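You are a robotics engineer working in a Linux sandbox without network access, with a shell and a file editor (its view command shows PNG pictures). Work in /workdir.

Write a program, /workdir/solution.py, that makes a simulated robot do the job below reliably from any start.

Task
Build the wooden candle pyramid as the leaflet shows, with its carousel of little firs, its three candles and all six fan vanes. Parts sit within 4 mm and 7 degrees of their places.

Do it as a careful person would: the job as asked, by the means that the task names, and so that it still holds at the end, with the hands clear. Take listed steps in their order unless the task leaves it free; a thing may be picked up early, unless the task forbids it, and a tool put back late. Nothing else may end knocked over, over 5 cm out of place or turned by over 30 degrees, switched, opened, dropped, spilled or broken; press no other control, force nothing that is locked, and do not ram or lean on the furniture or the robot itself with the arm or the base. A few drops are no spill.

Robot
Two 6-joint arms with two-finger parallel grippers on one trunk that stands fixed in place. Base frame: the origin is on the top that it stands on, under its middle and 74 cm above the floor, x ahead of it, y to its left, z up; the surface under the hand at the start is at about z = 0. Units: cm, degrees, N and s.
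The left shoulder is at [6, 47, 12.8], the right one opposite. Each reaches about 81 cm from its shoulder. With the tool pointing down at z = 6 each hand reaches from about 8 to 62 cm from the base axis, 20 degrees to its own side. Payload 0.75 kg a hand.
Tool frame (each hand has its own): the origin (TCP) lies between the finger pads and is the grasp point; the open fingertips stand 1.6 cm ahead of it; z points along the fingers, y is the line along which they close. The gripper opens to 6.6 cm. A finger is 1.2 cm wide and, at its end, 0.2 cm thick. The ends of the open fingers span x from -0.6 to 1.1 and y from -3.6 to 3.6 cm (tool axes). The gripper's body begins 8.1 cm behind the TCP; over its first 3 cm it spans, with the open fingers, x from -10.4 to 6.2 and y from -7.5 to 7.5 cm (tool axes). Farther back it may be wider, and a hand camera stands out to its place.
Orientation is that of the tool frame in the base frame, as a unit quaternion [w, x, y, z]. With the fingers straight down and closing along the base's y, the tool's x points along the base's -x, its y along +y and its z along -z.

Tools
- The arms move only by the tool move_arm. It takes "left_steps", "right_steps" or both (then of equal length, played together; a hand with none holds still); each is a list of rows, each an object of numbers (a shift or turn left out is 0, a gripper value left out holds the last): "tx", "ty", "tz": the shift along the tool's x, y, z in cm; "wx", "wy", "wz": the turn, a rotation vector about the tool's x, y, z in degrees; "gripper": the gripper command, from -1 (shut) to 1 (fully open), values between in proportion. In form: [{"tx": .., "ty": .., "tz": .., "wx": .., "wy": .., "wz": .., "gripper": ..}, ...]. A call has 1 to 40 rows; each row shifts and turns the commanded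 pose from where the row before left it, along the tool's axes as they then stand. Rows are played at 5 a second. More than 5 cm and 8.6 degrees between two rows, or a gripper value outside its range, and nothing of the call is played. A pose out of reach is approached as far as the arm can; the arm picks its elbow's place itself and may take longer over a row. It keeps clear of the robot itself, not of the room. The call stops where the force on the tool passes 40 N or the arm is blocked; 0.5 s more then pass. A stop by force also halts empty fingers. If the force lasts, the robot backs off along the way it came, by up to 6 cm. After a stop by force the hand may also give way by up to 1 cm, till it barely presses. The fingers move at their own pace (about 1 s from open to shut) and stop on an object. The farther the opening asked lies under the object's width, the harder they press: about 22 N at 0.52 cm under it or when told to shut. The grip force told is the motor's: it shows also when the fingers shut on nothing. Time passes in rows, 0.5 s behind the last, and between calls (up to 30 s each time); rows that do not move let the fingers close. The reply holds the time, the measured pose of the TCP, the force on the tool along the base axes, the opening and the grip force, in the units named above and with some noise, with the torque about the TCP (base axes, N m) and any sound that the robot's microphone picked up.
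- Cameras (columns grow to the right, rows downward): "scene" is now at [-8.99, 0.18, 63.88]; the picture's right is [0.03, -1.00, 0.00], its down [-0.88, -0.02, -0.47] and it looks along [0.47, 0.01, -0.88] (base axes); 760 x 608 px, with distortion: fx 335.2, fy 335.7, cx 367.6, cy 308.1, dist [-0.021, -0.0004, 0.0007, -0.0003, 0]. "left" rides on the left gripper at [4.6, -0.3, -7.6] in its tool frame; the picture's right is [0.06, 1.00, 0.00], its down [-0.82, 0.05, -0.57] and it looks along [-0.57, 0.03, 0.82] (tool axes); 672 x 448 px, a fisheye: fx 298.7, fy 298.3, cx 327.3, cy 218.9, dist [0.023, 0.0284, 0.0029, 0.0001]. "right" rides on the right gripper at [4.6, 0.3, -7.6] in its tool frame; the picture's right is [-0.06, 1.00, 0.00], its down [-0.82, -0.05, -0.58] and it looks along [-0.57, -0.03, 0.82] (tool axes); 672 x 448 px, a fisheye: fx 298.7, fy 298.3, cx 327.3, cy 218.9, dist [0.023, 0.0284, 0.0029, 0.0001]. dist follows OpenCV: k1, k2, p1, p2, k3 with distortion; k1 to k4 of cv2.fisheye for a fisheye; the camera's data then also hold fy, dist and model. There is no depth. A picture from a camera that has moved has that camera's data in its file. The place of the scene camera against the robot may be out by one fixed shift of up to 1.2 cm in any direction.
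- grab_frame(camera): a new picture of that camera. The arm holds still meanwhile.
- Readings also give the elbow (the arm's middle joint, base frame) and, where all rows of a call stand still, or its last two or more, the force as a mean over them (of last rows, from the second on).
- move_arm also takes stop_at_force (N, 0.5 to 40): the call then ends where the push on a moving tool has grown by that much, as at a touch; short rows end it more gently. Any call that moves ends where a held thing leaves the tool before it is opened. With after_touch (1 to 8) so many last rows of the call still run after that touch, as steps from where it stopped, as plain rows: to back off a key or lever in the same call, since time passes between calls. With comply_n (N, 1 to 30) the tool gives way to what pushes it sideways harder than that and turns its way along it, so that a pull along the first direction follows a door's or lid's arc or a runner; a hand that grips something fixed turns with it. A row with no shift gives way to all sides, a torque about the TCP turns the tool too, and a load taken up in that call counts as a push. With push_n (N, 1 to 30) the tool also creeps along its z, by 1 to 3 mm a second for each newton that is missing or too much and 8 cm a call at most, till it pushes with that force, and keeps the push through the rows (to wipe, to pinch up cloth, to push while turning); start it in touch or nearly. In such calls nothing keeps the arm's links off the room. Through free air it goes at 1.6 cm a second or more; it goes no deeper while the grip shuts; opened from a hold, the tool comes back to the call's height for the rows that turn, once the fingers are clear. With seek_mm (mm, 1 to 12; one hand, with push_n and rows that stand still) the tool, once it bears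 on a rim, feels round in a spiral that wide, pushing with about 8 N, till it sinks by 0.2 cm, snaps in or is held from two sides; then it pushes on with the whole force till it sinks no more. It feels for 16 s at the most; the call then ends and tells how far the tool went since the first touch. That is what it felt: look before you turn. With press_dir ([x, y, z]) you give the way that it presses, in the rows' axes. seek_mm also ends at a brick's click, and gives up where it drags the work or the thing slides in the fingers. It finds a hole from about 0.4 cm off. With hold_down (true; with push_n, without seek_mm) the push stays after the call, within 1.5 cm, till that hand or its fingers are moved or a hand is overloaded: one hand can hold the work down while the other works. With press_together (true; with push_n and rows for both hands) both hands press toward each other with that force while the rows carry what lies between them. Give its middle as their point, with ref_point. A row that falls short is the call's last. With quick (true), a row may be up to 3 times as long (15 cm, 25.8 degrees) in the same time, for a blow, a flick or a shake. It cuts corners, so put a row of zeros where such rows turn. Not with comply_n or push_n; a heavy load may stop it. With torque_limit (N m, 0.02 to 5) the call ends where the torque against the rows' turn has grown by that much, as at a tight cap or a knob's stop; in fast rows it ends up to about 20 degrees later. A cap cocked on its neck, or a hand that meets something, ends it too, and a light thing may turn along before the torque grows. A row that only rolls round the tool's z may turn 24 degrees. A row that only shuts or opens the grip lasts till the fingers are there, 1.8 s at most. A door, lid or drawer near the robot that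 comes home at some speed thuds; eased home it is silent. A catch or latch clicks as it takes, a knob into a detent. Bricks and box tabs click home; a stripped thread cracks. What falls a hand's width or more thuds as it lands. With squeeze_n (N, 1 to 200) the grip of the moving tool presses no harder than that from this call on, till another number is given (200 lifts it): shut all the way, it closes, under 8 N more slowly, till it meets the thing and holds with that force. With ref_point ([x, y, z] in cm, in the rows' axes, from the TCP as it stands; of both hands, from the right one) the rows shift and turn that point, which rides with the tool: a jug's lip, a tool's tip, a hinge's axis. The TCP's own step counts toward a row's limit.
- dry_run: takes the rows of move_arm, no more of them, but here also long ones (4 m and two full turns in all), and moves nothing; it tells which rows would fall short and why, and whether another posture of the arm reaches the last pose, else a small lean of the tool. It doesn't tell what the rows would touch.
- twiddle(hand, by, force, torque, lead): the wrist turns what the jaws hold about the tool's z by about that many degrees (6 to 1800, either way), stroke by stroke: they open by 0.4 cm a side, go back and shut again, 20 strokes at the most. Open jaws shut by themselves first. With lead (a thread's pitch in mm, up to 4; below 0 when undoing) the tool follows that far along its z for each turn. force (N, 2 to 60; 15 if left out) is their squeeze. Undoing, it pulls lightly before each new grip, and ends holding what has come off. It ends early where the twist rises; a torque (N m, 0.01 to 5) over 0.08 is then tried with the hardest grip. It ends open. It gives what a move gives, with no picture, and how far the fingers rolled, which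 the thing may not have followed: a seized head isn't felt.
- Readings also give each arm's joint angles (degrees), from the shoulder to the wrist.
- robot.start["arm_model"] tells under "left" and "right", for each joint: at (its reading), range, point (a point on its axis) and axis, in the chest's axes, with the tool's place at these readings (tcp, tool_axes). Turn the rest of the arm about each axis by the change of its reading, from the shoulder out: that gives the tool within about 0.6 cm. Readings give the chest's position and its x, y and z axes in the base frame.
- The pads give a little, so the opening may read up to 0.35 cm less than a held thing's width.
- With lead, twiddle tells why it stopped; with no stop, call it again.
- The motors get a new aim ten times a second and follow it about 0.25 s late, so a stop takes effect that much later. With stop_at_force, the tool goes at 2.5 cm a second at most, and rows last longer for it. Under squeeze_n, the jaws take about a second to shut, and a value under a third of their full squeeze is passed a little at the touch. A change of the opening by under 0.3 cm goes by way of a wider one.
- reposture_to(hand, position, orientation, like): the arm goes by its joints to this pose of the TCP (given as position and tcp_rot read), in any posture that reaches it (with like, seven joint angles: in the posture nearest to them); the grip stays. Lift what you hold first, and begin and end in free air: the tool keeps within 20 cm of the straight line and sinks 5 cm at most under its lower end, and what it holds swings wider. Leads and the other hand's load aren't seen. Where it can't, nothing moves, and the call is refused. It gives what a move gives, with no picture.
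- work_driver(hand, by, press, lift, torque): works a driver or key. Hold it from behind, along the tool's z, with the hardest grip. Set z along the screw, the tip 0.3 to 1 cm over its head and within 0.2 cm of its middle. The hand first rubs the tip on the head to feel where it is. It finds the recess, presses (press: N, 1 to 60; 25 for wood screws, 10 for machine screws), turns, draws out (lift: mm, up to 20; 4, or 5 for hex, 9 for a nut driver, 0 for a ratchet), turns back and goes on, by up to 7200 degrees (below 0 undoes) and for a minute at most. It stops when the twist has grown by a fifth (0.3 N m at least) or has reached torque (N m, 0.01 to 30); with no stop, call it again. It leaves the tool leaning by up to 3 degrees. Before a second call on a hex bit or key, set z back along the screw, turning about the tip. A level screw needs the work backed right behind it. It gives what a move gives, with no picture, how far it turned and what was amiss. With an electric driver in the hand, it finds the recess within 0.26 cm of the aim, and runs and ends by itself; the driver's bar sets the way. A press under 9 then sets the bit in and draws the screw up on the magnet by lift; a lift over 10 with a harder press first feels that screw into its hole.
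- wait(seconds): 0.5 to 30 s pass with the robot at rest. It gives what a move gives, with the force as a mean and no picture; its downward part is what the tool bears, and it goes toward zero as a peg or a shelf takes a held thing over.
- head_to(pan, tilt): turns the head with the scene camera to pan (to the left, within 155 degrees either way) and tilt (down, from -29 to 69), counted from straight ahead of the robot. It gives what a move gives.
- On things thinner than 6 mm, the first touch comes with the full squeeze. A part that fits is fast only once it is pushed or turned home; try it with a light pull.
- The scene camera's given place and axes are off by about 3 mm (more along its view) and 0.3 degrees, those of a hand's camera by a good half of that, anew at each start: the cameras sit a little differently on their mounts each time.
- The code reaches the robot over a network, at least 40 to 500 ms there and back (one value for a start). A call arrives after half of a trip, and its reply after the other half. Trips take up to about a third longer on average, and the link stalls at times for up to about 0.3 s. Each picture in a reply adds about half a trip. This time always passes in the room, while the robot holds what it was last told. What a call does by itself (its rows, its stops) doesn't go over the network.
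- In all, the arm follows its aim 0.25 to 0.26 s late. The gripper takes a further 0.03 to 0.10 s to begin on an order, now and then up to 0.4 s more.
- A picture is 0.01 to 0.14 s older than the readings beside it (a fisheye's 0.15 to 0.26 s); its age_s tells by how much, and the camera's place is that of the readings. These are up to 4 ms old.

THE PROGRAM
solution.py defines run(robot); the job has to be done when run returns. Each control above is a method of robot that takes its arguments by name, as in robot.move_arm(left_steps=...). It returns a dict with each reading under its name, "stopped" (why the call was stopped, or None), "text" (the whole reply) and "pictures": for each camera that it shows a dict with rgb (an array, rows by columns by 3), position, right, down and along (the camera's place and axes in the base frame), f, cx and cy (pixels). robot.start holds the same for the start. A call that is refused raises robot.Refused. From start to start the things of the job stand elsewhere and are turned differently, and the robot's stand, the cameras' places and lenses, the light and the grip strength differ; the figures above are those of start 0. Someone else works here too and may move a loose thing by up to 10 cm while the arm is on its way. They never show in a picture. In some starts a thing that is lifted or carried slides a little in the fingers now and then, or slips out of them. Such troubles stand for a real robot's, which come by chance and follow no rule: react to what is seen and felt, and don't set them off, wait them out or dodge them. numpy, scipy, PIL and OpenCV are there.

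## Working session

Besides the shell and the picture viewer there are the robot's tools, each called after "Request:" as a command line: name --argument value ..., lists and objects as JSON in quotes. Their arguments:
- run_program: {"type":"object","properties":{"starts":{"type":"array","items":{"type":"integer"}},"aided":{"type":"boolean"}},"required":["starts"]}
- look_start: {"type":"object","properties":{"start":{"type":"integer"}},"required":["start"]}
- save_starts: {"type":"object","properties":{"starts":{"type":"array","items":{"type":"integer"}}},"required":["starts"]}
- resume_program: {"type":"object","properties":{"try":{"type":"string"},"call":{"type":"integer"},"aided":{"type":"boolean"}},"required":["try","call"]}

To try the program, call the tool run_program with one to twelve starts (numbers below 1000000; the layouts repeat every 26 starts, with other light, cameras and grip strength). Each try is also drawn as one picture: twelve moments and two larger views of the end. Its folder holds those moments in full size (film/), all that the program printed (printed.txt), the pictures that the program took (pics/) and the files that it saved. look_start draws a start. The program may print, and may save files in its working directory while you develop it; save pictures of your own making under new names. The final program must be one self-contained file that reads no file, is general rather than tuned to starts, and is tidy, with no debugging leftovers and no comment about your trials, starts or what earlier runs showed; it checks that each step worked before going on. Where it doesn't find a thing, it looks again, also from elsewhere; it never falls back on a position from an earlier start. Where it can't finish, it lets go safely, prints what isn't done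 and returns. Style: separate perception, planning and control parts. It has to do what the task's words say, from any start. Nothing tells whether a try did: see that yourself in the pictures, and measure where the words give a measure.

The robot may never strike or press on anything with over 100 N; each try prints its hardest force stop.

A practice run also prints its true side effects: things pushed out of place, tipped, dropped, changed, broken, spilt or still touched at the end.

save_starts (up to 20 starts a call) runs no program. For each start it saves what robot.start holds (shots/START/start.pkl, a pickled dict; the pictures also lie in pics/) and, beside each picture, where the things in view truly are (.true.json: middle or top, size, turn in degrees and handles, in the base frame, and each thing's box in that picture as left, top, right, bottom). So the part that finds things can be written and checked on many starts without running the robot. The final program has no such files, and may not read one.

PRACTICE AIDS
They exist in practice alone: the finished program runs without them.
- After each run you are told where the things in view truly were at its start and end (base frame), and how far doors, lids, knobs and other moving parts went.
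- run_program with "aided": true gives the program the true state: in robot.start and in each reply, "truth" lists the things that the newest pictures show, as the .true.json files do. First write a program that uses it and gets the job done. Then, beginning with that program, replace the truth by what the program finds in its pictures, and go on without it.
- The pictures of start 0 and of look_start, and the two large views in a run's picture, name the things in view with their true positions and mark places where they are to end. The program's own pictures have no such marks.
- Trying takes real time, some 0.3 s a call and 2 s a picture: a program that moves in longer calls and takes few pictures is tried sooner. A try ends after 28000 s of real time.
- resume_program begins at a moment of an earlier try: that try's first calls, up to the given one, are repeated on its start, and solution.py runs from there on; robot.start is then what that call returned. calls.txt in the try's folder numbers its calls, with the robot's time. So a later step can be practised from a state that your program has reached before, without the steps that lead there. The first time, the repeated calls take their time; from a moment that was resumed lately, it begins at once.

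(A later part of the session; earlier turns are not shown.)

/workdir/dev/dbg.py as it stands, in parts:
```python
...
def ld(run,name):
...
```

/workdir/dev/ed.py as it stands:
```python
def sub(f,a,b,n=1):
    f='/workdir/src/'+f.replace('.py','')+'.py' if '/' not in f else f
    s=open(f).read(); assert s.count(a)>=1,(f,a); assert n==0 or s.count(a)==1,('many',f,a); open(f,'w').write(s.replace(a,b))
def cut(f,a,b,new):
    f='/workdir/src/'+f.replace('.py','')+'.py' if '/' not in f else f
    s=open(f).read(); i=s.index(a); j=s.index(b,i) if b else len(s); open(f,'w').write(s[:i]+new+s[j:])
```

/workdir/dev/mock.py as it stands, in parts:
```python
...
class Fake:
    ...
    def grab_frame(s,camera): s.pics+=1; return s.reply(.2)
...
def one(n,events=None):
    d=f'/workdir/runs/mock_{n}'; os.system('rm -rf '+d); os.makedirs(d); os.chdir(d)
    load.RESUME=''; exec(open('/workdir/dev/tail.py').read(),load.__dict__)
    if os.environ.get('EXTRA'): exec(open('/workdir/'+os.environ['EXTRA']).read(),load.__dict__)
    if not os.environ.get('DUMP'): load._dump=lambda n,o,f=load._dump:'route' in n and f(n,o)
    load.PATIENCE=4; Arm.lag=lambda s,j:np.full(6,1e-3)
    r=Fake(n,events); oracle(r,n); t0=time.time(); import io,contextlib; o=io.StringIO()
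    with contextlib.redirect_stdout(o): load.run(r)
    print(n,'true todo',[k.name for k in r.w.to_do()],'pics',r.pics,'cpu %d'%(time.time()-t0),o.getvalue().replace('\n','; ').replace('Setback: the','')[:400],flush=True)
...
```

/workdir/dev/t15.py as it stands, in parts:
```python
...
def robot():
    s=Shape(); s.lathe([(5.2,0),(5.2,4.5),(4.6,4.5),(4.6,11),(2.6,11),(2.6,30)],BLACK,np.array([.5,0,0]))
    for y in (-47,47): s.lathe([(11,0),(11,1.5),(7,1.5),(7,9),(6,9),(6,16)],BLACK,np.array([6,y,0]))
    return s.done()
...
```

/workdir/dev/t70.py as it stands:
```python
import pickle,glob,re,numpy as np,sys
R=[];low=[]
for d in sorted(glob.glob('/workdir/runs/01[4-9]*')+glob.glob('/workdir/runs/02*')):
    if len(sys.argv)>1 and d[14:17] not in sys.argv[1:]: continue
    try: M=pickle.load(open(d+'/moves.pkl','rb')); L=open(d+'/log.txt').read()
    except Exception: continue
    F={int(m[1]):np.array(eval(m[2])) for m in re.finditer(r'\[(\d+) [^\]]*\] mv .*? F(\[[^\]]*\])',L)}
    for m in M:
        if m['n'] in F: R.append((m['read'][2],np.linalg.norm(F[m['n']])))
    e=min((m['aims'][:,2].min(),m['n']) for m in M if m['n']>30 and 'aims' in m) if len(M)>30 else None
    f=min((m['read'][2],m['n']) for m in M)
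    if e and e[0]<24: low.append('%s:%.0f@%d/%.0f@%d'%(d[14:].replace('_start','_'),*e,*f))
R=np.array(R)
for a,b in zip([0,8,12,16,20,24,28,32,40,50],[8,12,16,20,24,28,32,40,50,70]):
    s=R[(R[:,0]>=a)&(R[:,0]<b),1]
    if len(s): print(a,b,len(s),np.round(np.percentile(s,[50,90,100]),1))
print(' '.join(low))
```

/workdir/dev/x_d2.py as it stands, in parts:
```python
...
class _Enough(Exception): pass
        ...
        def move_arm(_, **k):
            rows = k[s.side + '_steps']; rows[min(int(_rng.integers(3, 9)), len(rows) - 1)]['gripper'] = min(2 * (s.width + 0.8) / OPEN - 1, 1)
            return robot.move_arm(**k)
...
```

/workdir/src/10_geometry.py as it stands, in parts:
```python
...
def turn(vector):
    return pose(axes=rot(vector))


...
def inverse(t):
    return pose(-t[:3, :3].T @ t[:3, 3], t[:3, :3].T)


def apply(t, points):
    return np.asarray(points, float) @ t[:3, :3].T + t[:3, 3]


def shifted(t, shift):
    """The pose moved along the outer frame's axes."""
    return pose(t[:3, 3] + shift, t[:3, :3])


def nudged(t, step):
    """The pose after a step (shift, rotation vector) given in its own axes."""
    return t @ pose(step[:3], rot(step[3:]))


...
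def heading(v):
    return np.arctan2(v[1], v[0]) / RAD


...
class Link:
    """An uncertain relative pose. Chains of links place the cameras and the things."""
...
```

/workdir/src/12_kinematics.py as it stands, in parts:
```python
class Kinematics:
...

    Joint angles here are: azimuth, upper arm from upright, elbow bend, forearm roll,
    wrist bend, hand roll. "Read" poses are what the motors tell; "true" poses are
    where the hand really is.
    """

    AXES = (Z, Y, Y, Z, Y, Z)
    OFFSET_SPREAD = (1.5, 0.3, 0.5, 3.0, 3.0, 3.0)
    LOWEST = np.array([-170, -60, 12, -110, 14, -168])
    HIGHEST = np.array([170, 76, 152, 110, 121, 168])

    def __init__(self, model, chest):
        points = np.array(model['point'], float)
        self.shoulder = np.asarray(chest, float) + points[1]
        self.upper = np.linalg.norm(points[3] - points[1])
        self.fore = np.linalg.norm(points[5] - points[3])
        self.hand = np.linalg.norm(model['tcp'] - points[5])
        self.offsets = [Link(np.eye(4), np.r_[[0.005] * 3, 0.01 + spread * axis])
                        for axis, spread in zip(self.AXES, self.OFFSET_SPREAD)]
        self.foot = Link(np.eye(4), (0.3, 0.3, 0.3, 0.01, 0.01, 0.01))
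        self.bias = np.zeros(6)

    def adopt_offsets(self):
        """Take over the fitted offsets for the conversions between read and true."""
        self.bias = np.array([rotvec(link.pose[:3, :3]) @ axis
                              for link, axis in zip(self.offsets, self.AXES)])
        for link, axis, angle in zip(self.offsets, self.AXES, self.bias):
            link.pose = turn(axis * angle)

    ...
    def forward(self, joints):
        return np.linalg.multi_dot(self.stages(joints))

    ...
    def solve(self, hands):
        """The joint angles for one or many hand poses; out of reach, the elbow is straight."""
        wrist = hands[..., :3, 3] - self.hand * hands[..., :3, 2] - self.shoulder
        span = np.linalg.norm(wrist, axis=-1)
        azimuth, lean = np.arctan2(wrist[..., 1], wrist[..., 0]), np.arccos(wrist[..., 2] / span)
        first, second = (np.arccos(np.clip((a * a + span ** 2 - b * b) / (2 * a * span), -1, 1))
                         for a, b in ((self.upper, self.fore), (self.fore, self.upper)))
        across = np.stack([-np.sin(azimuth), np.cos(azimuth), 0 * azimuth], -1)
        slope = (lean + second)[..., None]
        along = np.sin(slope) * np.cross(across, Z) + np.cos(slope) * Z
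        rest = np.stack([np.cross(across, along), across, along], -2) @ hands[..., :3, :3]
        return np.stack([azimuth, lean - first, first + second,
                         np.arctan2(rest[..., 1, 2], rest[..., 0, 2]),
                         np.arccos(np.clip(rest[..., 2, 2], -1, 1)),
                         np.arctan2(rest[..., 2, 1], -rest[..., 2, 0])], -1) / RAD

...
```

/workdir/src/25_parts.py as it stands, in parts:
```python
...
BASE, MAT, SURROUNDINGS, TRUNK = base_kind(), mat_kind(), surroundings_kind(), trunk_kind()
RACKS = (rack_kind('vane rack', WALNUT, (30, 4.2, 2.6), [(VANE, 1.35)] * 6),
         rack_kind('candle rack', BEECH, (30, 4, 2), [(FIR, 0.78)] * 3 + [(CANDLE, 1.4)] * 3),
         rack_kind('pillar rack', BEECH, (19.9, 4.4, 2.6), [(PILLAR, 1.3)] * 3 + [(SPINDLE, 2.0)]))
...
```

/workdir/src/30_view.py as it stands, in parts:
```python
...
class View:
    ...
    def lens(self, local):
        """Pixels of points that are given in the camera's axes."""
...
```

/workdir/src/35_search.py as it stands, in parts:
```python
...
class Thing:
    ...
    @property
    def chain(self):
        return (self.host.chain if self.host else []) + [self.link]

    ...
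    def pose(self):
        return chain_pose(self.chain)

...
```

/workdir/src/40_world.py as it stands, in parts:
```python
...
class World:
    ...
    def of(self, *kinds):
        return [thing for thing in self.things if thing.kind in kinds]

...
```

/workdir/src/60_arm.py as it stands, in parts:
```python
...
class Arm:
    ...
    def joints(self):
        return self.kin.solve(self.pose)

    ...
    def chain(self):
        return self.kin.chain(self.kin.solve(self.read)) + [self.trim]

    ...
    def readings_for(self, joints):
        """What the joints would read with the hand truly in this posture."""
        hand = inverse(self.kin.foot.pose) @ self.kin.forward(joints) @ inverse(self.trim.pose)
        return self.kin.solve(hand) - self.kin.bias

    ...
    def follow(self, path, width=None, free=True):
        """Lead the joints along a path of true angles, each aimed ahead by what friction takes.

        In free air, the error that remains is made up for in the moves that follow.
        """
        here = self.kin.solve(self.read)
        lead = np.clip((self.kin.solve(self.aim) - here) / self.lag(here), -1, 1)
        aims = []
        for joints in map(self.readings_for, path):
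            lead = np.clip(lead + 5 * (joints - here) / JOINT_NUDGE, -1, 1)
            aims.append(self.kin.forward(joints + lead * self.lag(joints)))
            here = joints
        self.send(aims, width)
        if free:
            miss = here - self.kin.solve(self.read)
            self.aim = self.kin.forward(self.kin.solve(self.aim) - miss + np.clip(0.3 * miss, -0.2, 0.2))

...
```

```bash
cd /workdir/dev; grep -m3 " mv " ../runs/021_start302/log.txt | cut -c1-200; cat tail.py
```

```text
[1 4s]    mv l n15  g[] F[1.7, -0.6, 2.9] w6.59 gf0.0  | left joints allow a turn about the tool's z of: [170.0, -170.0] at [24.93 43.1  28.  ]
[2 8s]    mv r n18  g[] F[2.4, 2.2, 3.2] w6.59 gf0.1  | right joints allow a turn about the tool's z of: [170.0, -170.0] at [ 24.91 -36.17  27.96]
[5 27s]    mv l n21  g[] F[0.1, 4.5, -0.6] w6.59 gf0.1  | left joints allow a turn about the tool's z of: [270.0, -70.0] at [19.71  0.49 14.06]


# ---------------------------------------------------------------- development wrapper
import pickle as _pk, time as _tm, os as _os, traceback as _tb, io as _io
np.set_printoptions(precision=2, suppress=True, linewidth=200)
_LOG = open('log.txt', 'w'); _S = dict(n=0, t=0, k=0, truth=None, B=None, moves=[])
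def note(*a): print('[%d %.0fs]' % (_S['n'], _S['t']), *a, file=_LOG, flush=True)
class Proxy:
    def __init__(s, r): s._r = r; s.start = r.start; s.Refused = r.Refused
    def __getattr__(s, name):
        f = getattr(s._r, name)
        def g(**kw):
            _S['n'] += 1
            o = f(**kw); _S['t'] = o.get('t', _S['t'])
            if o.get('truth'): _S['truth'] = o['truth']
            if name == 'move_arm':
                side = 'left' if 'left_steps' in kw else 'right'; rows = kw[side + '_steps']
                opt = {k: v for k, v in kw.items() if 'steps' not in k and k != 'press_dir'}
                _S['last'] = '%s n%d %s g%s F%s w%.2f gf%s %s' % (side[0], len(rows), opt or '', [round(r['gripper'], 2) for r in rows if 'gripper' in r], o[side + '_wrist_force'], o[side + '_gripper_width'], o[side + '_grasp_force'], o['stopped'] or '')
                extra = [l for l in o['text'].split('\n') if not l.startswith(('left_', 'right_', 'chest', 'head', 't:'))]
                if extra: _S['last'] += ' | ' + ' '.join(extra)[:400]
            return o
        return g
def _wrap(cls, name, after=None, before=None):
    f = getattr(cls, name, None)
    if f is None: return
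    def g(*a, **k):
        b = before(*a, **k) if before else None
        t0 = _tm.process_time(); r = f(*a, **k); _S['cpu'] = _tm.process_time() - t0
        if after: after(r, b, *a, **k)
        return r
    setattr(cls, name, g)
def _nm(t): return t.kind.name if isinstance(t, Thing) else t.side
def _desc(t): return '%s@%s tilt%.1f yaw%.0f' % (t.kind.name, t.pose[:3, 3], angle_between(t.pose[:3, 2], Z), heading(t.pose[:3, 0]))
_KINDS = {k.name: k for k in (*LEAFLET, *RACKS, BASE, MAT, SURROUNDINGS, TRUNK)}
class _P(_pk.Pickler):
    def persistent_id(s, o):
        if isinstance(o, Kind): return ('k', o.name)
        if isinstance(o, Socket): return [('s', k.name, k.sockets.index(o)) for k in _KINDS.values() if o in k.sockets][0]
        if isinstance(o, Proxy): return ('r',)
        if isinstance(o, type) and globals().get(o.__name__) is o and not o.__module__.startswith('scipy'): return ('c', o.__name__)
        if isinstance(o, Shape):
            for k in _KINDS.values():
                if k.shape is o: return ('h', k.name)
            return ('w', round(2 * abs(o.corners[0][0, 1]), 2))
        if isinstance(o, np.ndarray) and o.ndim == 3 and o.shape[0] > 400:
            return ('i', cv2.imencode('.png', o)[1].tobytes()) if o.dtype == np.uint8 else ('n',)
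class _U(_pk.Unpickler):
    def persistent_load(s, p):
        return {'k': lambda: _KINDS[p[1]], 's': lambda: _KINDS[p[1]].sockets[p[2]], 'r': lambda: _S.get('robot'), 'c': lambda: globals()[p[1]], 'h': lambda: _KINDS[p[1]].shape,
                'w': lambda: hand_shape(p[1]), 'n': lambda: None, 'i': lambda: cv2.imdecode(np.frombuffer(p[1], np.uint8), 1)}[p[0]]()
def _dump(name, o):
    _os.makedirs('dbg', exist_ok=True)
    with open('dbg/' + name + '.pkl', 'wb') as f: _P(f).dump(o)
def _truth(t):
    T = _S['truth']; T = (T['things'] if isinstance(T, dict) else T) or []
    c = [x for x in T if x['name'].split()[-1] == t.kind.name]
    if not c: return ''
    x = min(c, key=lambda x: np.linalg.norm(x['centre'] - t.middle))
    return 'TRUE %s tilt%s yaw%s z%s est%s' % (x['centre'], x['tilt'], x['yaw'], x['foot_top_z'], t.middle)
def _send(r, b, s, aims, width=None, **k):
    _S['moves'].append(dict(n=_S['n'], side=s.side, aim=s.kin.solve(aims[-1]), read=s.kin.solve(s.read), aims=np.array([s.kin.solve(a) for a in aims])))
    note('   mv', _S['last'], 'at', s.pose[:3, 3])
def _mv(m): return m and '%s %s w%.2f cost %.2f %s q %s' % (_desc(m.part), m.arm.side, m.width, m.cost, 'to %s' % m.goal.where[:3, 3] + ('' if m.goal.socket else ' RELAY'), [m.arm.kin.solve(h).round() for h in m.hands])
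def _hooks():
    _wrap(Arm, 'send', _send)
    _wrap(Setback, '__init__', lambda r, b, s, *a: note('SETBACK', *a, '|', _S.get('last')))
    _wrap(Arm, 'follow', lambda r, b, s, path, *a, **k: note('      miss', s.kin.forward(path[-1])[:3, 3] - s.pose[:3, 3], 'dq', path[-1] - s.joints))
    _wrap(Arm, 'settle', lambda r, b, s, *a, **k: note('  settled', r))
    _wrap(Arm, 'stir', lambda r, b, s, *a, **k: note('  stirred', s.pose[:3, 3] - b), lambda s, *a: s.pose[:3, 3])
    _wrap(Eyes, 'discover', lambda r, b, s, v: len(b) < len(s.world.things) and note('discover', [_desc(t) for t in s.world.things if t not in b], 'cpu%.1f' % _S['cpu']), lambda s, v: list(s.world.things))
    _wrap(Eyes, 'review', lambda r, b, *a, **k: note(' review', r and 'GONE', [_desc(t) for t in r], 'cpu%.1f' % _S['cpu']), lambda s, v, *a, **k: _dump('%04d_review' % _S['n'], (s, v)))
    _wrap(World, 'forget', lambda r, b, s, *ts: [note('FORGET', _desc(t)) for t in ts])
    _wrap(Eyes, 'register', lambda r, b, s, a, v, first: note('register', a.side, r, 'support %.2f' % support([(v, t) for t in s.landmarks()]), 'cpu%.1f' % _S['cpu']))
    _wrap(Eyes, 'calibrate', lambda r, b, s, vs: (note('calibrate', [a.kin.bias for a in s.arms], 'trim', step_between(np.eye(4), vs[-1].trim.pose), _truth(s.world.of(BASE)[0]), 'cpu%.1f' % _S['cpu']), _dump('calib', (s, vs))))
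    _wrap(Eyes, 'measure', lambda r, b, s, vs, ts, *a: note('  measure', ['%s %.2f' % (_desc(t), x) for t, x in zip(ts, r)], 'trims', [step_between(np.eye(4), v.trim.pose) for v in vs], _truth(ts[0]), 'cpu%.1f' % _S['cpu']), lambda s, vs, ts, *a: a or _dump('%04d_measure' % _S['n'], (s, vs, ts, a)))
    _wrap(Eyes, 'confirm', lambda r, b, s, v, t: note('  confirm', r, _desc(t), 'moved %.2f' % np.linalg.norm(t.middle - b), 'cpu%.1f' % _S['cpu']), lambda s, v, t: (_dump('%04d_confirm' % _S['n'], (s, v, t)), t.middle)[1])
    _wrap(Planner, 'next_move', lambda r, b, s, *a: note(' plan', _mv(r), 'cpu%.1f' % _S['cpu']))
    _wrap(Planner, 'delivery', lambda r, b, s, *a: note(' delivery', _mv(r), 'cpu%.1f' % _S['cpu']))
    _wrap(Space, 'route', lambda r, b, s, *a: (r is None or _S['cpu'] > 2) and note('  ROUTE', s.arm.side, r and len(r), 'cpu%.1f' % _S['cpu']))
    _wrap(Space, 'route', lambda r, b, s, *a: r is None and _dump('%04d_route' % _S['n'], (s, a)))
    _wrap(Router, 'plain', lambda r, b, s, m: len(s.load) and note('  CARRY x%d' % (len(s.load) // len(s.space.load)), 'lofty' if np.abs(s.start - s.space.arm.joints).max() > 0.01 else 'LOW', m, r and len(r), np.array([g for _, g in s.ends]), 'cpu%.1f' % _S['cpu']))
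    _wrap(Hands, 'watch', lambda r, b, s, m: note(' watch', len(r), s.other(m.arm).pose[:3, 3]))
    _wrap(Hands, 'check_hold', lambda r, b, s, p, *a: note('  hold w%.2f' % p.host.width, 'moved in hand', step_between(nearest_twin(b, p.link.pose, p.kind.symmetry), p.link.pose)), lambda s, p, *a: p.link.pose)
    _wrap(Hands, 'ahead', lambda r, b, s, m: note('  rel', len(r), step_between(r[0], m.part.pose)))
    _wrap(Hands, 'push', lambda r, b, s, m: note('  pushed', step_between(s.stations(m)[-1], m.part.pose), _S['last'][:40]))
    _wrap(Hands, 'fit_in', lambda r, b, s, m, w: note(' FITTED', m.part.kind.name, step_between(s.stations(m)[-1], m.part.pose), _truth(m.part)))
    _wrap(Builder, 'advance', None, lambda s, k: (note('=====', s.world.to_do()[0].name, len(s.world.built(s.world.to_do()[0])) + 1, k), _dump('ck%04d' % _S['n'], s)))
_run = run
def run(robot):
    _S['n'] = 0; _S.get('hooked') or _hooks(); _S['hooked'] = 1; robot = _S['robot'] = Proxy(robot)
    try:
        if RESUME:
            _S['n'] = int(RESUME[-8:-4]); B = _U(open(RESUME, 'rb')).load(); B.build()
        else: _run(robot)
    except Exception:
        note(_tb.format_exc()); print(_tb.format_exc()[-600:])
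    _pk.dump(_S['moves'], open('moves.pkl', 'wb')); print('calls', _S['n'], 't', _S['t'])
```

```bash
cd /workdir/dev; sed -i 's/\\\] mv \.\*?/\\] +mv .*?/' t70.py; python3 t70.py
```

```text
0 8 8 [ 4.1  9.5 15.3]
8 12 11 [ 8.1 10.7 10.8]
12 16 26 [10.7 12.8 15.1]
16 20 36 [10.9 13.  14.7]
20 24 84 [11.6 13.6 15.1]
24 28 200 [10.7 13.2 14.9]
28 32 326 [10.7 12.6 14.7]
32 40 1067 [ 9.9 12.1 27.4]
40 50 1872 [ 7.9 10.8 20.6]
50 70 4006 [ 4.8  8.6 27.2]
014_262:18@388/12@22 014_263:13@459/11@7 014_268:8@314/3@9 014_269:4@499/6@499 014_271:16@345/18@22 014_272:14@370/16@22 014_274:12@460/15@9 016_260:17@142/16@128 016_262:13@345/12@343 016_263:18@260/20@260 016_268:17@190/25@134 017_267:13@613/24@613 017_273:14@507/17@406 017_275:14@605/14@605 017_276:0@504/2@504 017_277:13@551/16@548 017_280:8@565/9@565 017_281:13@668/22@539 019_293:15@335/24@229 019_294:4@346/2@346 019_295:0@430/1@430 019_296:13@309/28@322 019_297:12@310/32@11 019_298:16@303/14@303 019_299:14@474/19@471 019_300:15@439/21@153 019_301:16@293/18@150 019_302:2@485/9@522 019_303:14@431/14@395 020_282:20@303/21@303 020_283:17@38/28@9 020_293:9@244/9@244 020_297:13@232/11@232 020_300:14@251/12@251 021_302:0@136/0@531 021_304:12@465/23@465 021_305:13@228/29@22 021_306:9@479/10@479 021_307:14@212/18@489 021_308:13@396/12@438 021_309:16@225/26@11 021_310:20@113/21@113 021_311:17@461/28@13 021_312:13@355/26@22 021_313:16@486/19@477 021_328:5@466/8@428
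```

```bash
cd /workdir/dev; cat > e.py <<'E'
from dbg import *
from scipy.optimize import least_squares
np.set_printoptions(precision=1,suppress=True,linewidth=200)
E,v,t=ld('021_start302','0532_confirm')
a=E.arms[0]; W=E.world
mat=W.of(MAT)[0]; r=W.of(RACKS[0])[0]; c=W.of(RACKS[1])[0]
print(r.pose[:3,3],c.pose[:3,3],heading(r.pose[:3,0]),heading(c.pose[:3,0]))
P=np.array([apply(mat.pose,np.array([17.5,36.5,0])),*apply(r.pose,np.array([[15,-2.1,2.6],[15,2.1,2.6],[15,-2.1,0],[15,2.1,0]])),*apply(c.pose,np.array([[15,-2,2],[15,-2,0]]))])
U=np.array([[669,443],[467,115],[521,165],[466,166],[527,210],[424,87],[420,115]])/ (900/672)
U=np.array([671,447])-U
f=lambda x:(v.lens(apply(inverse(nudged(v.pose,x)),P))-U).ravel()
s=least_squares(f,np.zeros(6)); print(s.fun)
cam=nudged(v.pose,s.x); hand=cam@inverse(a.mount.pose); print(v.pose[:3,3],cam[:3,3]); np.set_printoptions(precision=2); print(hand, a.kin.solve(hand))
E
python3 e.py; cd ../runs/021_start302; python3 -c "
import cv2
a=cv2.imread('film.png')[600:,:]
b=cv2.resize(a[40:200,180:380],None,fx=4,fy=4,interpolation=cv2.INTER_CUBIC)
c=cv2.resize(a[20:180,1030:1230],None,fx=4,fy=4,interpolation=cv2.INTER_CUBIC)[::-1,::-1]
import numpy as np
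cv2.imwrite('/tmp/a.png',(255*(np.hstack([b,c])/255)**.7).astype('uint8'))"
```

```text
[37.9 29.7 -0. ] [36.8 22.7  0. ] -0.4475228822314659 6.243253871580535
[ 1.6 -0.4  3.1 -2.9 -6.1  2.5 -0.   1.6  1.1  0.8  3.5 -0.  -2.9 -1.8]
[65.9 39.9 16.3] [62.2 40.3 12.3]
[[ 0.66  0.75  0.08 59.99]
 [ 0.75 -0.66  0.01 36.81]
 [ 0.06  0.06 -1.    4.42]
 [ 0.    0.    0.    1.  ]] [-11.16  52.39  51.34   1.36  71.75 119.76]
```

View /tmp/a.png

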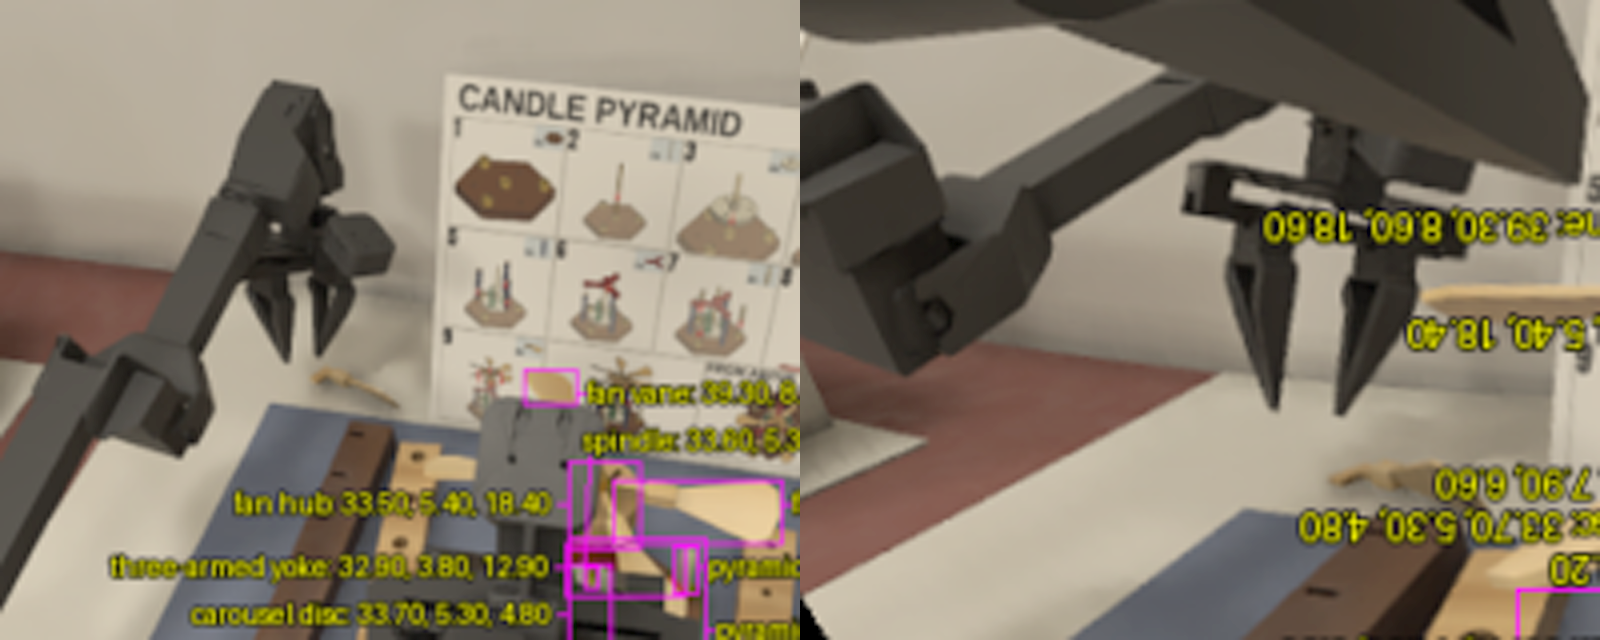

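```bash
cd /workdir; cat > solution.py <<'E'
import numpy as np
def show(tag,o):
    print(tag,{k[5:]:o[k] for k in o if k.startswith('left_') and k[5:] in('position','wrist_force','joint angles','torque','elbow')},o.get('stopped'))
def run(robot):
    show('start',robot.start)
    show('wait',robot.wait(seconds=1))
    robot.grab_frame(camera='left'); robot.grab_frame(camera='right'); robot.grab_frame(camera='scene')
    show('wait',robot.wait(seconds=3))
    robot.grab_frame(camera='left'); robot.grab_frame(camera='right')
    for i in range(3):
        o=robot.move_arm(left_steps=[dict(tx=-.5,ty=-.8)]*3); show('in',o)
    robot.grab_frame(camera='left'); robot.grab_frame(camera='right')
E
```

```text
(no output)
```

Request:
resume_program --try "021_start302" --call 531 --aided true

```text
start 302: the program ran to its end; ended at 1266 s after 12 calls; force stops 1, the hardest at 40 N; side effects: none; picture: runs/022_start302/film.png
truly, at the start (base frame, cm): pyramid base middle [33.8, 5.5, 1.8], turned -90.0 degrees; spindle middle [45.4, -9.1, 9.4], turned -90.0 degrees; carousel disc middle [15.6, -18.1, 1.4], turned -92.0 degrees; three-armed yoke middle [43.3, -22.9, 1.4], turned -68.0 degrees; fan hub middle [50.4, 7.5, 2.4], turned 98.0 degrees; little fir middle [18.7, 5.6, 2.7], turned -66.0 degrees; pillar middle [29.4, -8.9, 7.4], turned -90.0 degrees; pyramid candle middle [39.4, 22.5, 3.9], turned -84.0 degrees; little fir middle [16.0, 11.5, 2.7], turned 138.0 degrees; pillar middle [34.7, -8.9, 7.4], turned -90.0 degrees; pyramid candle middle [44.6, 23.0, 3.9], turned -84.0 degrees; little fir middle [29.3, 16.3, 2.0], turned -116.0 degrees; pillar middle [40.0, -9.0, 7.4], turned -90.0 degrees; pyramid candle middle [49.9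, 23.5, 3.9], turned -84.0 degrees; fan vane middle [24.5, 35.4, 2.6], turned 90.0 degrees; fan vane middle [29.8, 35.4, 2.6], turned 90.0 degrees
truly, at the end (base frame, cm): pyramid base middle [33.7, 5.3, 1.8], turned -90.0 degrees; spindle middle [33.6, 5.3, 9.2], turned -166.0 degrees; carousel disc middle [33.7, 5.3, 4.8], turned 147.0 degrees; three-armed yoke middle [32.9, 3.8, 12.9], turned 150.0 degrees; fan hub middle [33.5, 5.4, 18.4], turned 89.0 degrees; little fir middle [30.5, 5.5, 6.6], turned -55.0 degrees; pillar middle [30.4, 11.0, 6.8], turned -128.0 degrees; pyramid candle middle [37.8, 12.5, 5.3], turned 158.0 degrees; little fir middle [35.4, 7.9, 6.6], turned -145.0 degrees; pillar middle [30.4, -0.4, 6.8], turned 132.0 degrees; pyramid candle middle [37.9, -1.9, 5.3], turned -42.0 degrees; little fir middle [35.1, 2.4, 6.6], turned 162.0 degrees; pillar middle [40.3, 5.3, 6.8], turned -113.0 degrees; pyramid candle middle [25.4, 5.3, 5.3], turned 89.0 degrees; fan vane middle [33.4, -1.3, 18.6], turned -91.0 degrees; fan vane middle [39.3, 8.6, 18.6], turned 29.0 degrees
start {'position': [62.69, 36.55, 8.72], 'wrist_force': [5.1, -1.3, 13.4], 'torque': [-0.07, -0.34, -0.01], 'joint angles': [10.0, 64.4, 0.0, 9.5, 1.4, 108.4, -125.4], 'elbow': [35.2, 41.89, 20.4]} None
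wait {'position': [61.82, 36.7, 7.06], 'wrist_force': [-1.3, 0.2, 3.5], 'torque': [-0.04, -0.07, -0.09], 'joint angles': [10.0, 65.4, 0.0, 11.0, 1.4, 109.8, -125.4], 'elbow': [35.31, 41.83, 19.92]} None
wait {'position': [61.21, 36.81, 5.9], 'wrist_force': [-13.9, 2.7, 1.2], 'torque': [-0.05, -0.05, -0.03], 'joint angles': [10.0, 65.4, 0.0, 13.5, 1.4, 109.8, -125.3], 'elbow': [35.29, 41.89, 19.9]} None
in {'position': [56.42, 37.78, 7.08], 'wrist_force': [-224.5, 39.2, -37.5], 'torque': [-0.68, -3.98, 0.05], 'joint angles': [10.0, 61.3, 0.0, 22.0, 1.2, 119.4, -125.4], 'elbow': [34.7, 41.99, 22.0]} stopped in row 3 (left hand): the force on the tool passed its limit at 40 N (the readings are from after the stop); the commanded pose is now the measured one
in {'position': [56.43, 37.78, 7.09], 'wrist_force': [-198.0, 34.4, -33.3], 'torque': [-0.87, -4.64, 0.04], 'joint angles': [10.0, 61.6, 0.0, 21.5, 1.2, 119.7, -125.4], 'elbow': [34.8, 41.9, 21.81]} stopped in row 1 (left hand): the arm was blocked; the commanded pose is now the measured one
in {'position': [56.43, 37.78, 7.09], 'wrist_force': [-196.4, 34.5, -32.9], 'torque': [-0.83, -4.63, 0.09], 'joint angles': [10.0, 61.6, 0.0, 21.4, 1.2, 119.8, -125.4], 'elbow': [34.8, 41.9, 21.81]} stopped in row 1 (left hand): the arm was blocked; the commanded pose is now the measured one
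```

```bash
cd /workdir/runs/022_start302; ls pics; python3 - <<'E'
import cv2,glob,numpy as np,json
L=sorted(glob.glob('pics/*left.png'))[-3:];R=sorted(glob.glob('pics/*right.png'))[-3:]
for f in L: print(json.load(open(f[:-3]+'json')))
a=np.hstack([cv2.resize(cv2.imread(f)[::-1,::-1],(560,373)) for f in L])
b=np.hstack([cv2.resize(cv2.imread(f)[::-1,::-1][180:400,0:280],(560,440),interpolation=cv2.INTER_CUBIC) for f in R])
cv2.imwrite('/tmp/a.png',(255*(np.vstack([a,b])/255)**.7).astype('uint8'))
E
```

```text
586_left.json
586_left.png
587_right.json
587_right.png
588_scene.json
588_scene.png
590_left.json
590_left.png
591_right.json
591_right.png
595_left.json
595_left.png
596_right.json
596_right.png
{'position': [65.91, 40.14, 14.21], 'right': [0.7351, -0.6733, -0.079], 'down': [-0.4836, -0.6025, 0.635], 'along': [-0.4752, -0.4285, -0.7685], 'f': 298.7, 'cx': 327.3, 'cy': 218.9, 'fy': 298.3, 'dist': [0.023, 0.0284, 0.0029, 0.0001], 'model': 'fisheye', 'age_s': 0.212}
{'position': [65.64, 40.22, 12.88], 'right': [0.7311, -0.6722, -0.1166], 'down': [-0.4553, -0.6079, 0.6504], 'along': [-0.5081, -0.4225, -0.7505], 'f': 298.7, 'cx': 327.3, 'cy': 218.9, 'fy': 298.3, 'dist': [0.023, 0.0284, 0.0029, 0.0001], 'model': 'fisheye', 'age_s': 0.225}
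{'position': [62.45, 40.86, 12.98], 'right': [0.6763, -0.6644, -0.3179], 'down': [-0.2931, -0.6388, 0.7114], 'along': [-0.6757, -0.388, -0.6268], 'f': 298.7, 'cx': 327.3, 'cy': 218.9, 'fy': 298.3, 'dist': [0.023, 0.0284, 0.0029, 0.0001], 'model': 'fisheye', 'age_s': 0.231}
```

View /tmp/a.png

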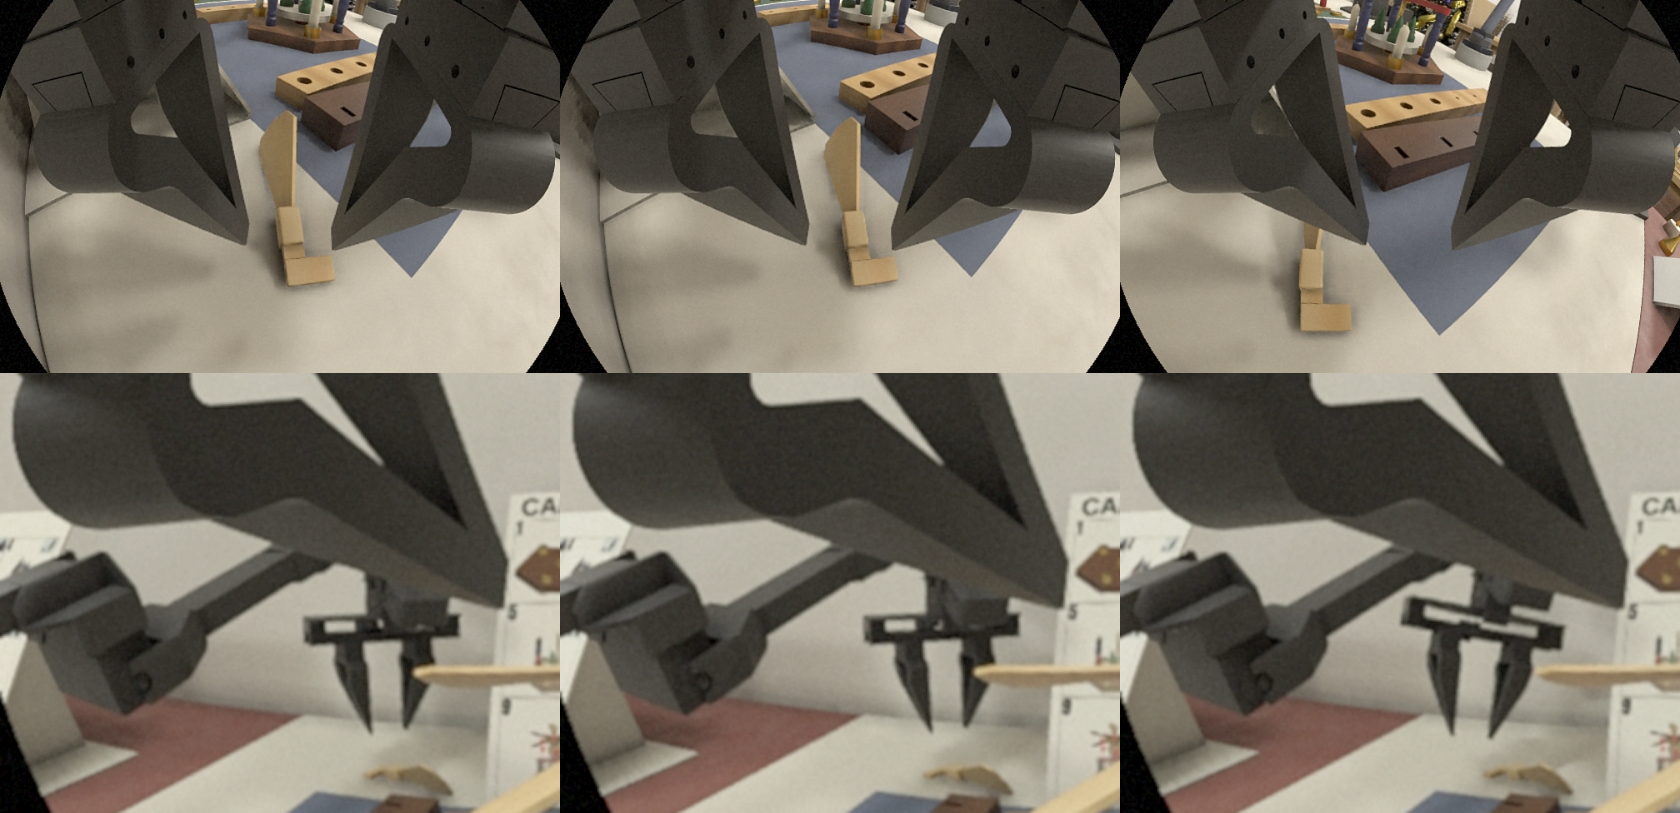

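```bash
cd /workdir/dev; nproc; cat > e.py <<'E'
from ed import *
sub('12_kinematics','LOWEST = np.array([-170, -60, 12, -110, 14, -168])','LOWEST = np.array([-170, -60, 21, -110, 14, -168])')
sub('12_kinematics','''    HIGHEST = np.array([170, 76, 152, 110, 121, 168])
''','''    HIGHEST = np.array([170, 76, 152, 110, 121, 168])
    RESERVE = 0.55      # how far short of full stretch the arm always stays; a straight elbow can jam
''')
sub('12_kinematics','''        self.shoulder = np.asarray(chest, float) + points[1]
''','''        self.shoulder = self.read_shoulder = np.asarray(chest, float) + points[1]
''')
sub('12_kinematics','self.foot = Link(np.eye(4), (0.3','self.foot = Link(pose(self.shoulder), (0.3')
sub('12_kinematics','''        self.bias = np.array([rotvec''','''        self.shoulder = self.foot.pose[:3, 3].copy()
        self.bias = np.array([rotvec''')
cut('12_kinematics','    def chain(self','        across =','''    def read_joints(self, hand):
        """The joint readings that go with a read hand pose."""
        return self.solve(shifted(hand, self.shoulder - self.read_shoulder), 0)

    def read_hand(self, joints):
        return shifted(self.forward(joints), self.read_shoulder - self.shoulder)

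    def chain(self, joints):
        """Links from the room to the true hand at these joint readings."""
        stages = [turn(joints[0] * Z)] + self.stages(joints)[1:]
        return [self.foot] + [link for stage, offset in zip(stages, self.offsets)
                              for link in (Link(stage), offset)]

    def solve(self, hands, reserve=RESERVE):
        """The joint angles for one or many hand poses; out of reach, the arm points their way."""
        wrist = hands[..., :3, 3] - self.hand * hands[..., :3, 2] - self.shoulder
        span = np.linalg.norm(wrist, axis=-1)
        azimuth, lean = np.arctan2(wrist[..., 1], wrist[..., 0]), np.arccos(wrist[..., 2] / span)
        span = np.minimum(span, self.upper + self.fore - reserve)
        first, second = (np.arccos(np.clip((a * a + span ** 2 - b * b) / (2 * a * span), -1, 1))
                         for a, b in ((self.upper, self.fore), (self.fore, self.upper)))
''')
sub('60_arm','self.kin.chain(self.kin.solve(self.read))','self.kin.chain(self.kin.read_joints(self.read))')
sub('60_arm','''        hand = inverse(self.kin.foot.pose) @ self.kin.forward(joints) @ inverse(self.trim.pose)
        return self.kin.solve(hand) - self.kin.bias''','''        return self.kin.solve(self.kin.forward(joints) @ inverse(self.trim.pose)) - self.kin.bias''')
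sub('60_arm','''        here = self.kin.solve(self.read)
        lead = np.clip((self.kin.solve(self.aim) - here)''','''        kin = self.kin
        here = kin.read_joints(self.read)
        lead = np.clip((kin.read_joints(self.aim) - here)''')
sub('60_arm','aims.append(self.kin.forward(joints + lead','aims.append(kin.read_hand(joints + lead')
sub('60_arm','''            miss = here - self.kin.solve(self.read)
            self.aim = self.kin.forward(self.kin.solve(self.aim) - miss''','''            miss = here - kin.read_joints(self.read)
            self.aim = kin.read_hand(kin.read_joints(self.aim) - miss''')
sub('/workdir/dev/tail.py',"aim=s.kin.solve(aims[-1]), read=s.kin.solve(s.read), aims=np.array([s.kin.solve(a) for a in aims])","aim=s.kin.read_joints(aims[-1]), read=s.kin.read_joints(s.read), aims=np.array([s.kin.read_joints(a) for a in aims]), cmd=np.array([s.kin.read_joints(a) for a in _S['cmds']])")
sub('/workdir/dev/tail.py',"""                opt = {k""","""                c = _S.get(side)
                if c is None: c = pose(s.start[side + '_position'], Rotation.from_quat(np.roll(s.start[side + '_tcp_rot'], -1)).as_matrix())
                _S['cmds'] = [(c := nudged(c, np.array([r.get(k, 0) for k in ('tx', 'ty', 'tz', 'wx', 'wy', 'wz')]))) for r in rows]
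                _S[side] = pose(o[side + '_position'], Rotation.from_quat(np.roll(o[side + '_tcp_rot'], -1)).as_matrix()) if o['stopped'] else c
                opt = {k""")
E
python3 e.py; cat mock.py; grep -n "def nudged" -A6 ../src/10_geometry.py; grep -n "def unit" -A4 ../src/10_geometry.py
```

```text
2
# flat-shaded stand-in for the robot, to test the program's logic offline
import os,sys
from load import *
import load
KINDS={k.name:k for k in (*LEAFLET,*RACKS,BASE,MAT,SURROUNDINGS)}
COL=np.zeros((256,3)); COL[:]=(205,198,180)
for p,c in {HOLE:(25,20,15),WALNUT:(85,58,38),BRASS:(150,118,50),BEECH:(200,160,105),GREEN:(32,52,28),NAVY:(36,36,58),RED:(130,32,28),WHITE:(232,222,198),BLACK:(30,29,27),FELT:(78,82,94),CLUTTER:(120,120,110)}.items(): COL[p]=c
class Fake:
    Refused=type('Refused',(Exception,),{})
    def __init__(s,n,events=None):
        s.start=pickle.load(open(f'/workdir/shots/{n}/start.pkl','rb')); s.rd={k:v for k,v in s.start.items() if k not in('pictures','arm_model')}
        s.arms={k:Arm(s,k,s.rd) for k in('left','right')}; w=s.w=World(); s.rng=np.random.default_rng(n); s.pics=0; s.events=events
        for nm,p,h,k in pickle.load(open(f'/workdir/dev/layouts/layout{n}.pkl','rb')): w.things.append(Thing(KINDS[nm],p))
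        t=json.load(open(glob.glob(f'/workdir/shots/{n}/pics/*scene*.true.json')[0])); t=t['things'] if isinstance(t,dict) else t
        if not w.of(HUB): w.things.append(Thing(HUB,pose([*t[4]['centre'][:2],0])))
        for k in (FIR,VANE,CANDLE,PILLAR,YOKE,DISC):
            while w.missing(k)>0:
                x=Thing(k,np.eye(4)); x.put(Planner([],w).free_spots(x)[-1]@k.rests[0],ON_TABLE); w.things.append(x)
        s.head=camera_pose(s.start['pictures']['scene'])
    def reply(s,dt): s.rd['t']+=dt; return dict(s.rd,stopped=None,text='')
    def head_to(s,pan,tilt):
        s.head=pose(s.head[:3,3],rot(pan*Z)@rot(tilt*Y)@np.array([[0,0,1],[-1,0,0],[0,-1,0.]])); return s.reply(1)
    def move_arm(s,**k):
        side='left' if 'left_steps' in k else 'right'; a=s.arms[side]; rows=k[side+'_steps']; assert 0<len(rows)<=40
        for r in rows:
            st=np.array([r.get(n,0) for n in('tx','ty','tz','wx','wy','wz')]); assert np.linalg.norm(st[:3])<=5 and np.linalg.norm(st[3:])<=8.6
            p=nudged(a.read,st); s.rd[side+'_position']=p[:3,3]; s.rd[side+'_tcp_rot']=np.roll(Rotation.from_matrix(p[:3,:3]).as_quat(),1)
            if 'gripper' in r:
                wd=(r['gripper']+1)*3.3
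                if wd==0:
                    for t in s.w.of(*LEAFLET):
                        d,g=min(((np.linalg.norm(apply(p,g.pad)-apply(t.pose,g.frame[:3,3]))+(t.kind is VANE)*(1-abs((t.pose@g.frame)[:3,1]@p[:3,1])),g) for g in t.kind.grips),key=lambda x:x[0])
                        if d<.8:
                            wd=g.width-.1; q=t.pose
                            if t.kind is VANE:
                                y=(q@g.frame)[:3,1]; q=pivot(apply(q,g.frame[:3,3]),rotvec(swing(y,p[:3,1]*np.sign(y@p[:3,1]))))@q
                            t.put(q,ON_TABLE,a)
                else:
                    for t in s.w.on(a): s.drop(t)
                s.rd[side+'_gripper_width']=wd
        if s.events: s.events(s,a,rows)
        return s.reply(.2*len(rows)+.7)
    def drop(s,t):
        q=t.pose
        for h,so in s.w.vacancies(t.kind):
            home=nearest_twin(h.pose@so.pose,q,ROUND if so.turns else t.kind.symmetry)
            if near(home,q,1.2,10): return t.put(home,ON_TABLE,h,so)
        rest=min(t.kind.rests,key=lambda r:angle_between(r[2,:3],q[2,:3]) if t.kind is VANE else abs(r[2,2]-q[2,2]))
        if t.kind is VANE and angle_between(rest[2,:3],q[2,:3])>22 and q[2,2]<0: rest=t.kind.rests[0]
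        ax=0 if t.kind is VANE or rest[2,2]>.99 else 2
        n=turn((heading(q[:3,ax])-heading(rest[:3,ax]))*Z)@rest; t.put(shifted(n,(t.middle-apply(n,t.shape.middle))*(1,1,0)),ON_TABLE)
    def grab_frame(s,camera): s.pics+=1; return s.reply(.2)
def oracle(r,n):
    def twin(t): return min(r.w.of(t.kind),key=lambda x:np.linalg.norm(x.middle-t.middle))
    def look(s,arm=None): s.robot.grab_frame(camera='x'); v=type('V',(),{})(); v.trim=Link(np.eye(4)); return v
    def discover(s,v):
        w=s.world
        if not w.of(BASE):
            for nm,p,h,k in pickle.load(open(f'/workdir/dev/layouts/layout{n}.pkl','rb')):
                host=w.of(KINDS[h])[0] if h else None
                w.things.append(Thing(KINDS[nm],p,ON_TABLE,host,host.kind.sockets[k] if k is not None else None))
        for t in r.w.things:
            if w.missing(t.kind)>0 and all(np.linalg.norm(x.middle-t.middle)>1 for x in w.of(t.kind)): w.things.append(Thing(t.kind,t.pose))
    def measure(s,vs,ts,*a):
        out=[]
        for t in ts:
            x=twin(t); ok=np.linalg.norm(x.middle-t.middle)<(3 if a else 2); out.append(.7*ok)
            if ok: t.link.pose=inverse(chain_pose(t.chain[:-1]))@nudged(nearest_twin(x.pose,t.pose,t.kind.symmetry),r.rng.normal(size=6)*(.01,.01,.01,.1,.1,.1))
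        return out
    Eyes.look=look; Eyes.discover=discover; Eyes.review=lambda s,v,*a,**k:s.discover(v) or []; Eyes.measure=measure; Eyes.confirm=lambda s,v,t:s.measure([v],[t],1)[0]>0
    Eyes.register=lambda *a,**k:True; Eyes.calibrate=lambda *a:0; Eyes.discord=lambda *a:0; load.support=lambda x:1
def one(n,events=None):
    d=f'/workdir/runs/mock_{n}'; os.system('rm -rf '+d); os.makedirs(d); os.chdir(d)
    load.RESUME=''; exec(open('/workdir/dev/tail.py').read(),load.__dict__)
    if os.environ.get('EXTRA'): exec(open('/workdir/'+os.environ['EXTRA']).read(),load.__dict__)
    if not os.environ.get('DUMP'): load._dump=lambda n,o,f=load._dump:'route' in n and f(n,o)
    load.PATIENCE=4; Arm.lag=lambda s,j:np.full(6,1e-3)
    r=Fake(n,events); oracle(r,n); t0=time.time(); import io,contextlib; o=io.StringIO()
    with contextlib.redirect_stdout(o): load.run(r)
    print(n,'true todo',[k.name for k in r.w.to_do()],'pics',r.pics,'cpu %d'%(time.time()-t0),o.getvalue().replace('\n','; ').replace('Setback: the','')[:400],flush=True)
if __name__=='__main__':
    from multiprocessing import Pool
    Pool(2,maxtasksperchild=1).map(one,list(map(int,sys.argv[1:])) or range(26),1)
53:def nudged(t, step):
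54-    """The pose after a step (shift, rotation vector) given in its own axes."""
55-    return t @ pose(step[:3], rot(step[3:]))
56-
57-
58-def step_between(a, b):
59-    """The step that nudges pose a to pose b."""
9:def unit(v):
10-    v = np.asarray(v, float)
11-    return v / np.maximum(np.linalg.norm(v, axis=-1, keepdims=True), 1e-12)
12-
13-
```

```bash
cd /workdir/dev; OMP_NUM_THREADS=1 nohup python3 mock.py 20 16 0 1 2 3 4 5 6 7 8 9 10 11 12 13 14 15 17 18 19 21 22 23 24 25 > /tmp/mock.txt 2>&1; cat /tmp/mock.txt
```

```text
Still running in the background as job /tmp/bash_jobs.1000/239b4a9a5ee8 (pid 12440).
```

```bash
cd /workdir/dev; cat /tmp/mock.txt; for n in $(seq 0 25); do echo -n "$n: "; grep " delivery" ../runs/mock_$n/log.txt | grep -c RELAY | tr '\n' ' '; grep " plan " ../runs/mock_$n/log.txt | sed -E 's/.* plan ([a-z]+)@.* cost ([0-9.]+).*/\1 \2/' | awk '$2>5 {printf "%s:%.1f ",substr($1,1,2),$2}'; grep -c "watch 1" ../runs/mock_$n/log.txt; done
```

```text
20 true todo [] pics 207 cpu 96 The pyramid is built.; calls 477 t 715.300000000002; 
16 true todo [] pics 207 cpu 121 The pyramid is built.; calls 469 t 704.700000000002; 
0 true todo [] pics 211 cpu 98 The pyramid is built.; calls 486 t 741.6000000000024; 
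1 true todo [] pics 207 cpu 92 The pyramid is built.; calls 473 t 711.9000000000023; 
2 true todo [] pics 207 cpu 88 The pyramid is built.; calls 471 t 706.7000000000018; 
3 true todo [] pics 207 cpu 99 The pyramid is built.; calls 473 t 704.9000000000019; 
4 true todo [] pics 207 cpu 78 The pyramid is built.; calls 472 t 704.2000000000023; 
5 true todo [] pics 207 cpu 87 The pyramid is built.; calls 476 t 719.2000000000021; 
6 true todo [] pics 207 cpu 95 The pyramid is built.; calls 474 t 738.2000000000024; 
7 true todo [] pics 207 cpu 89 The pyramid is built.; calls 471 t 703.1000000000023; 
8 true todo [] pics 207 cpu 108 The pyramid is built.; calls 473 t 730.5000000000023; 
9 true todo [] pics 207 cpu 107 The pyramid is built.; calls 473 t 714.5000000000018; 
10 true todo [] pics 207 cpu 95 The pyramid is built.; calls 469 t 700.300000000002; 
11 true todo [] pics 207 cpu 86 The pyramid is built.; calls 475 t 716.100000000002; 
12 true todo [] pics 207 cpu 95 The pyramid is built.; calls 474 t 696.8000000000015; 
13 true todo [] pics 207 cpu 108 The pyramid is built.; calls 472 t 711.2000000000016; 
14 true todo [] pics 211 cpu 95 The pyramid is built.; calls 484 t 728.0000000000024; 
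15 true todo [] pics 207 cpu 105 The pyramid is built.; calls 473 t 697.7000000000016; 
17 true todo [] pics 207 cpu 96 The pyramid is built.; calls 470 t 708.2000000000019; 
18 true todo [] pics 211 cpu 84 The pyramid is built.; calls 484 t 729.2000000000022; 
19 true todo [] pics 207 cpu 91 The pyramid is built.; calls 471 t 712.5000000000022; 
21 true todo [] pics 207 cpu 93 The pyramid is built.; calls 470 t 692.400000000002; 
22 true todo [] pics 207 cpu 85 The pyramid is built.; calls 468 t 690.8000000000013; 
23 true todo [] pics 207 cpu 84 The pyramid is built.; calls 469 t 710.5000000000019; 
24 true todo [] pics 211 cpu 107 The pyramid is built.; calls 485 t 737.5000000000022; 
25 true todo [] pics 207 cpu 104 The pyramid is built.; calls 471 t 697.3000000000014; 
0: 1 fi:18.1 fi:17.5 fi:5.9 fi:5.5 0
1: 0 0
2: 0 0
3: 0 0
4: 0 0
5: 0 va:5.2 0
6: 0 0
7: 0 0
8: 0 va:5.3 0
9: 0 fi:5.5 fi:5.1 0
10: 0 0
11: 0 0
12: 0 va:5.3 va:5.8 va:5.0 0
13: 0 va:7.9 va:7.4 0
14: 1 fi:24.6 fi:25.0 0
15: 0 0
16: 0 0
17: 0 0
18: 1 fi:18.1 fi:17.3 fi:5.2 0
19: 0 0
20: 0 va:5.6 va:5.1 0
21: 0 0
22: 0 0
23: 0 0
24: 1 va:12.4 va:12.0 0
25: 0 0
```

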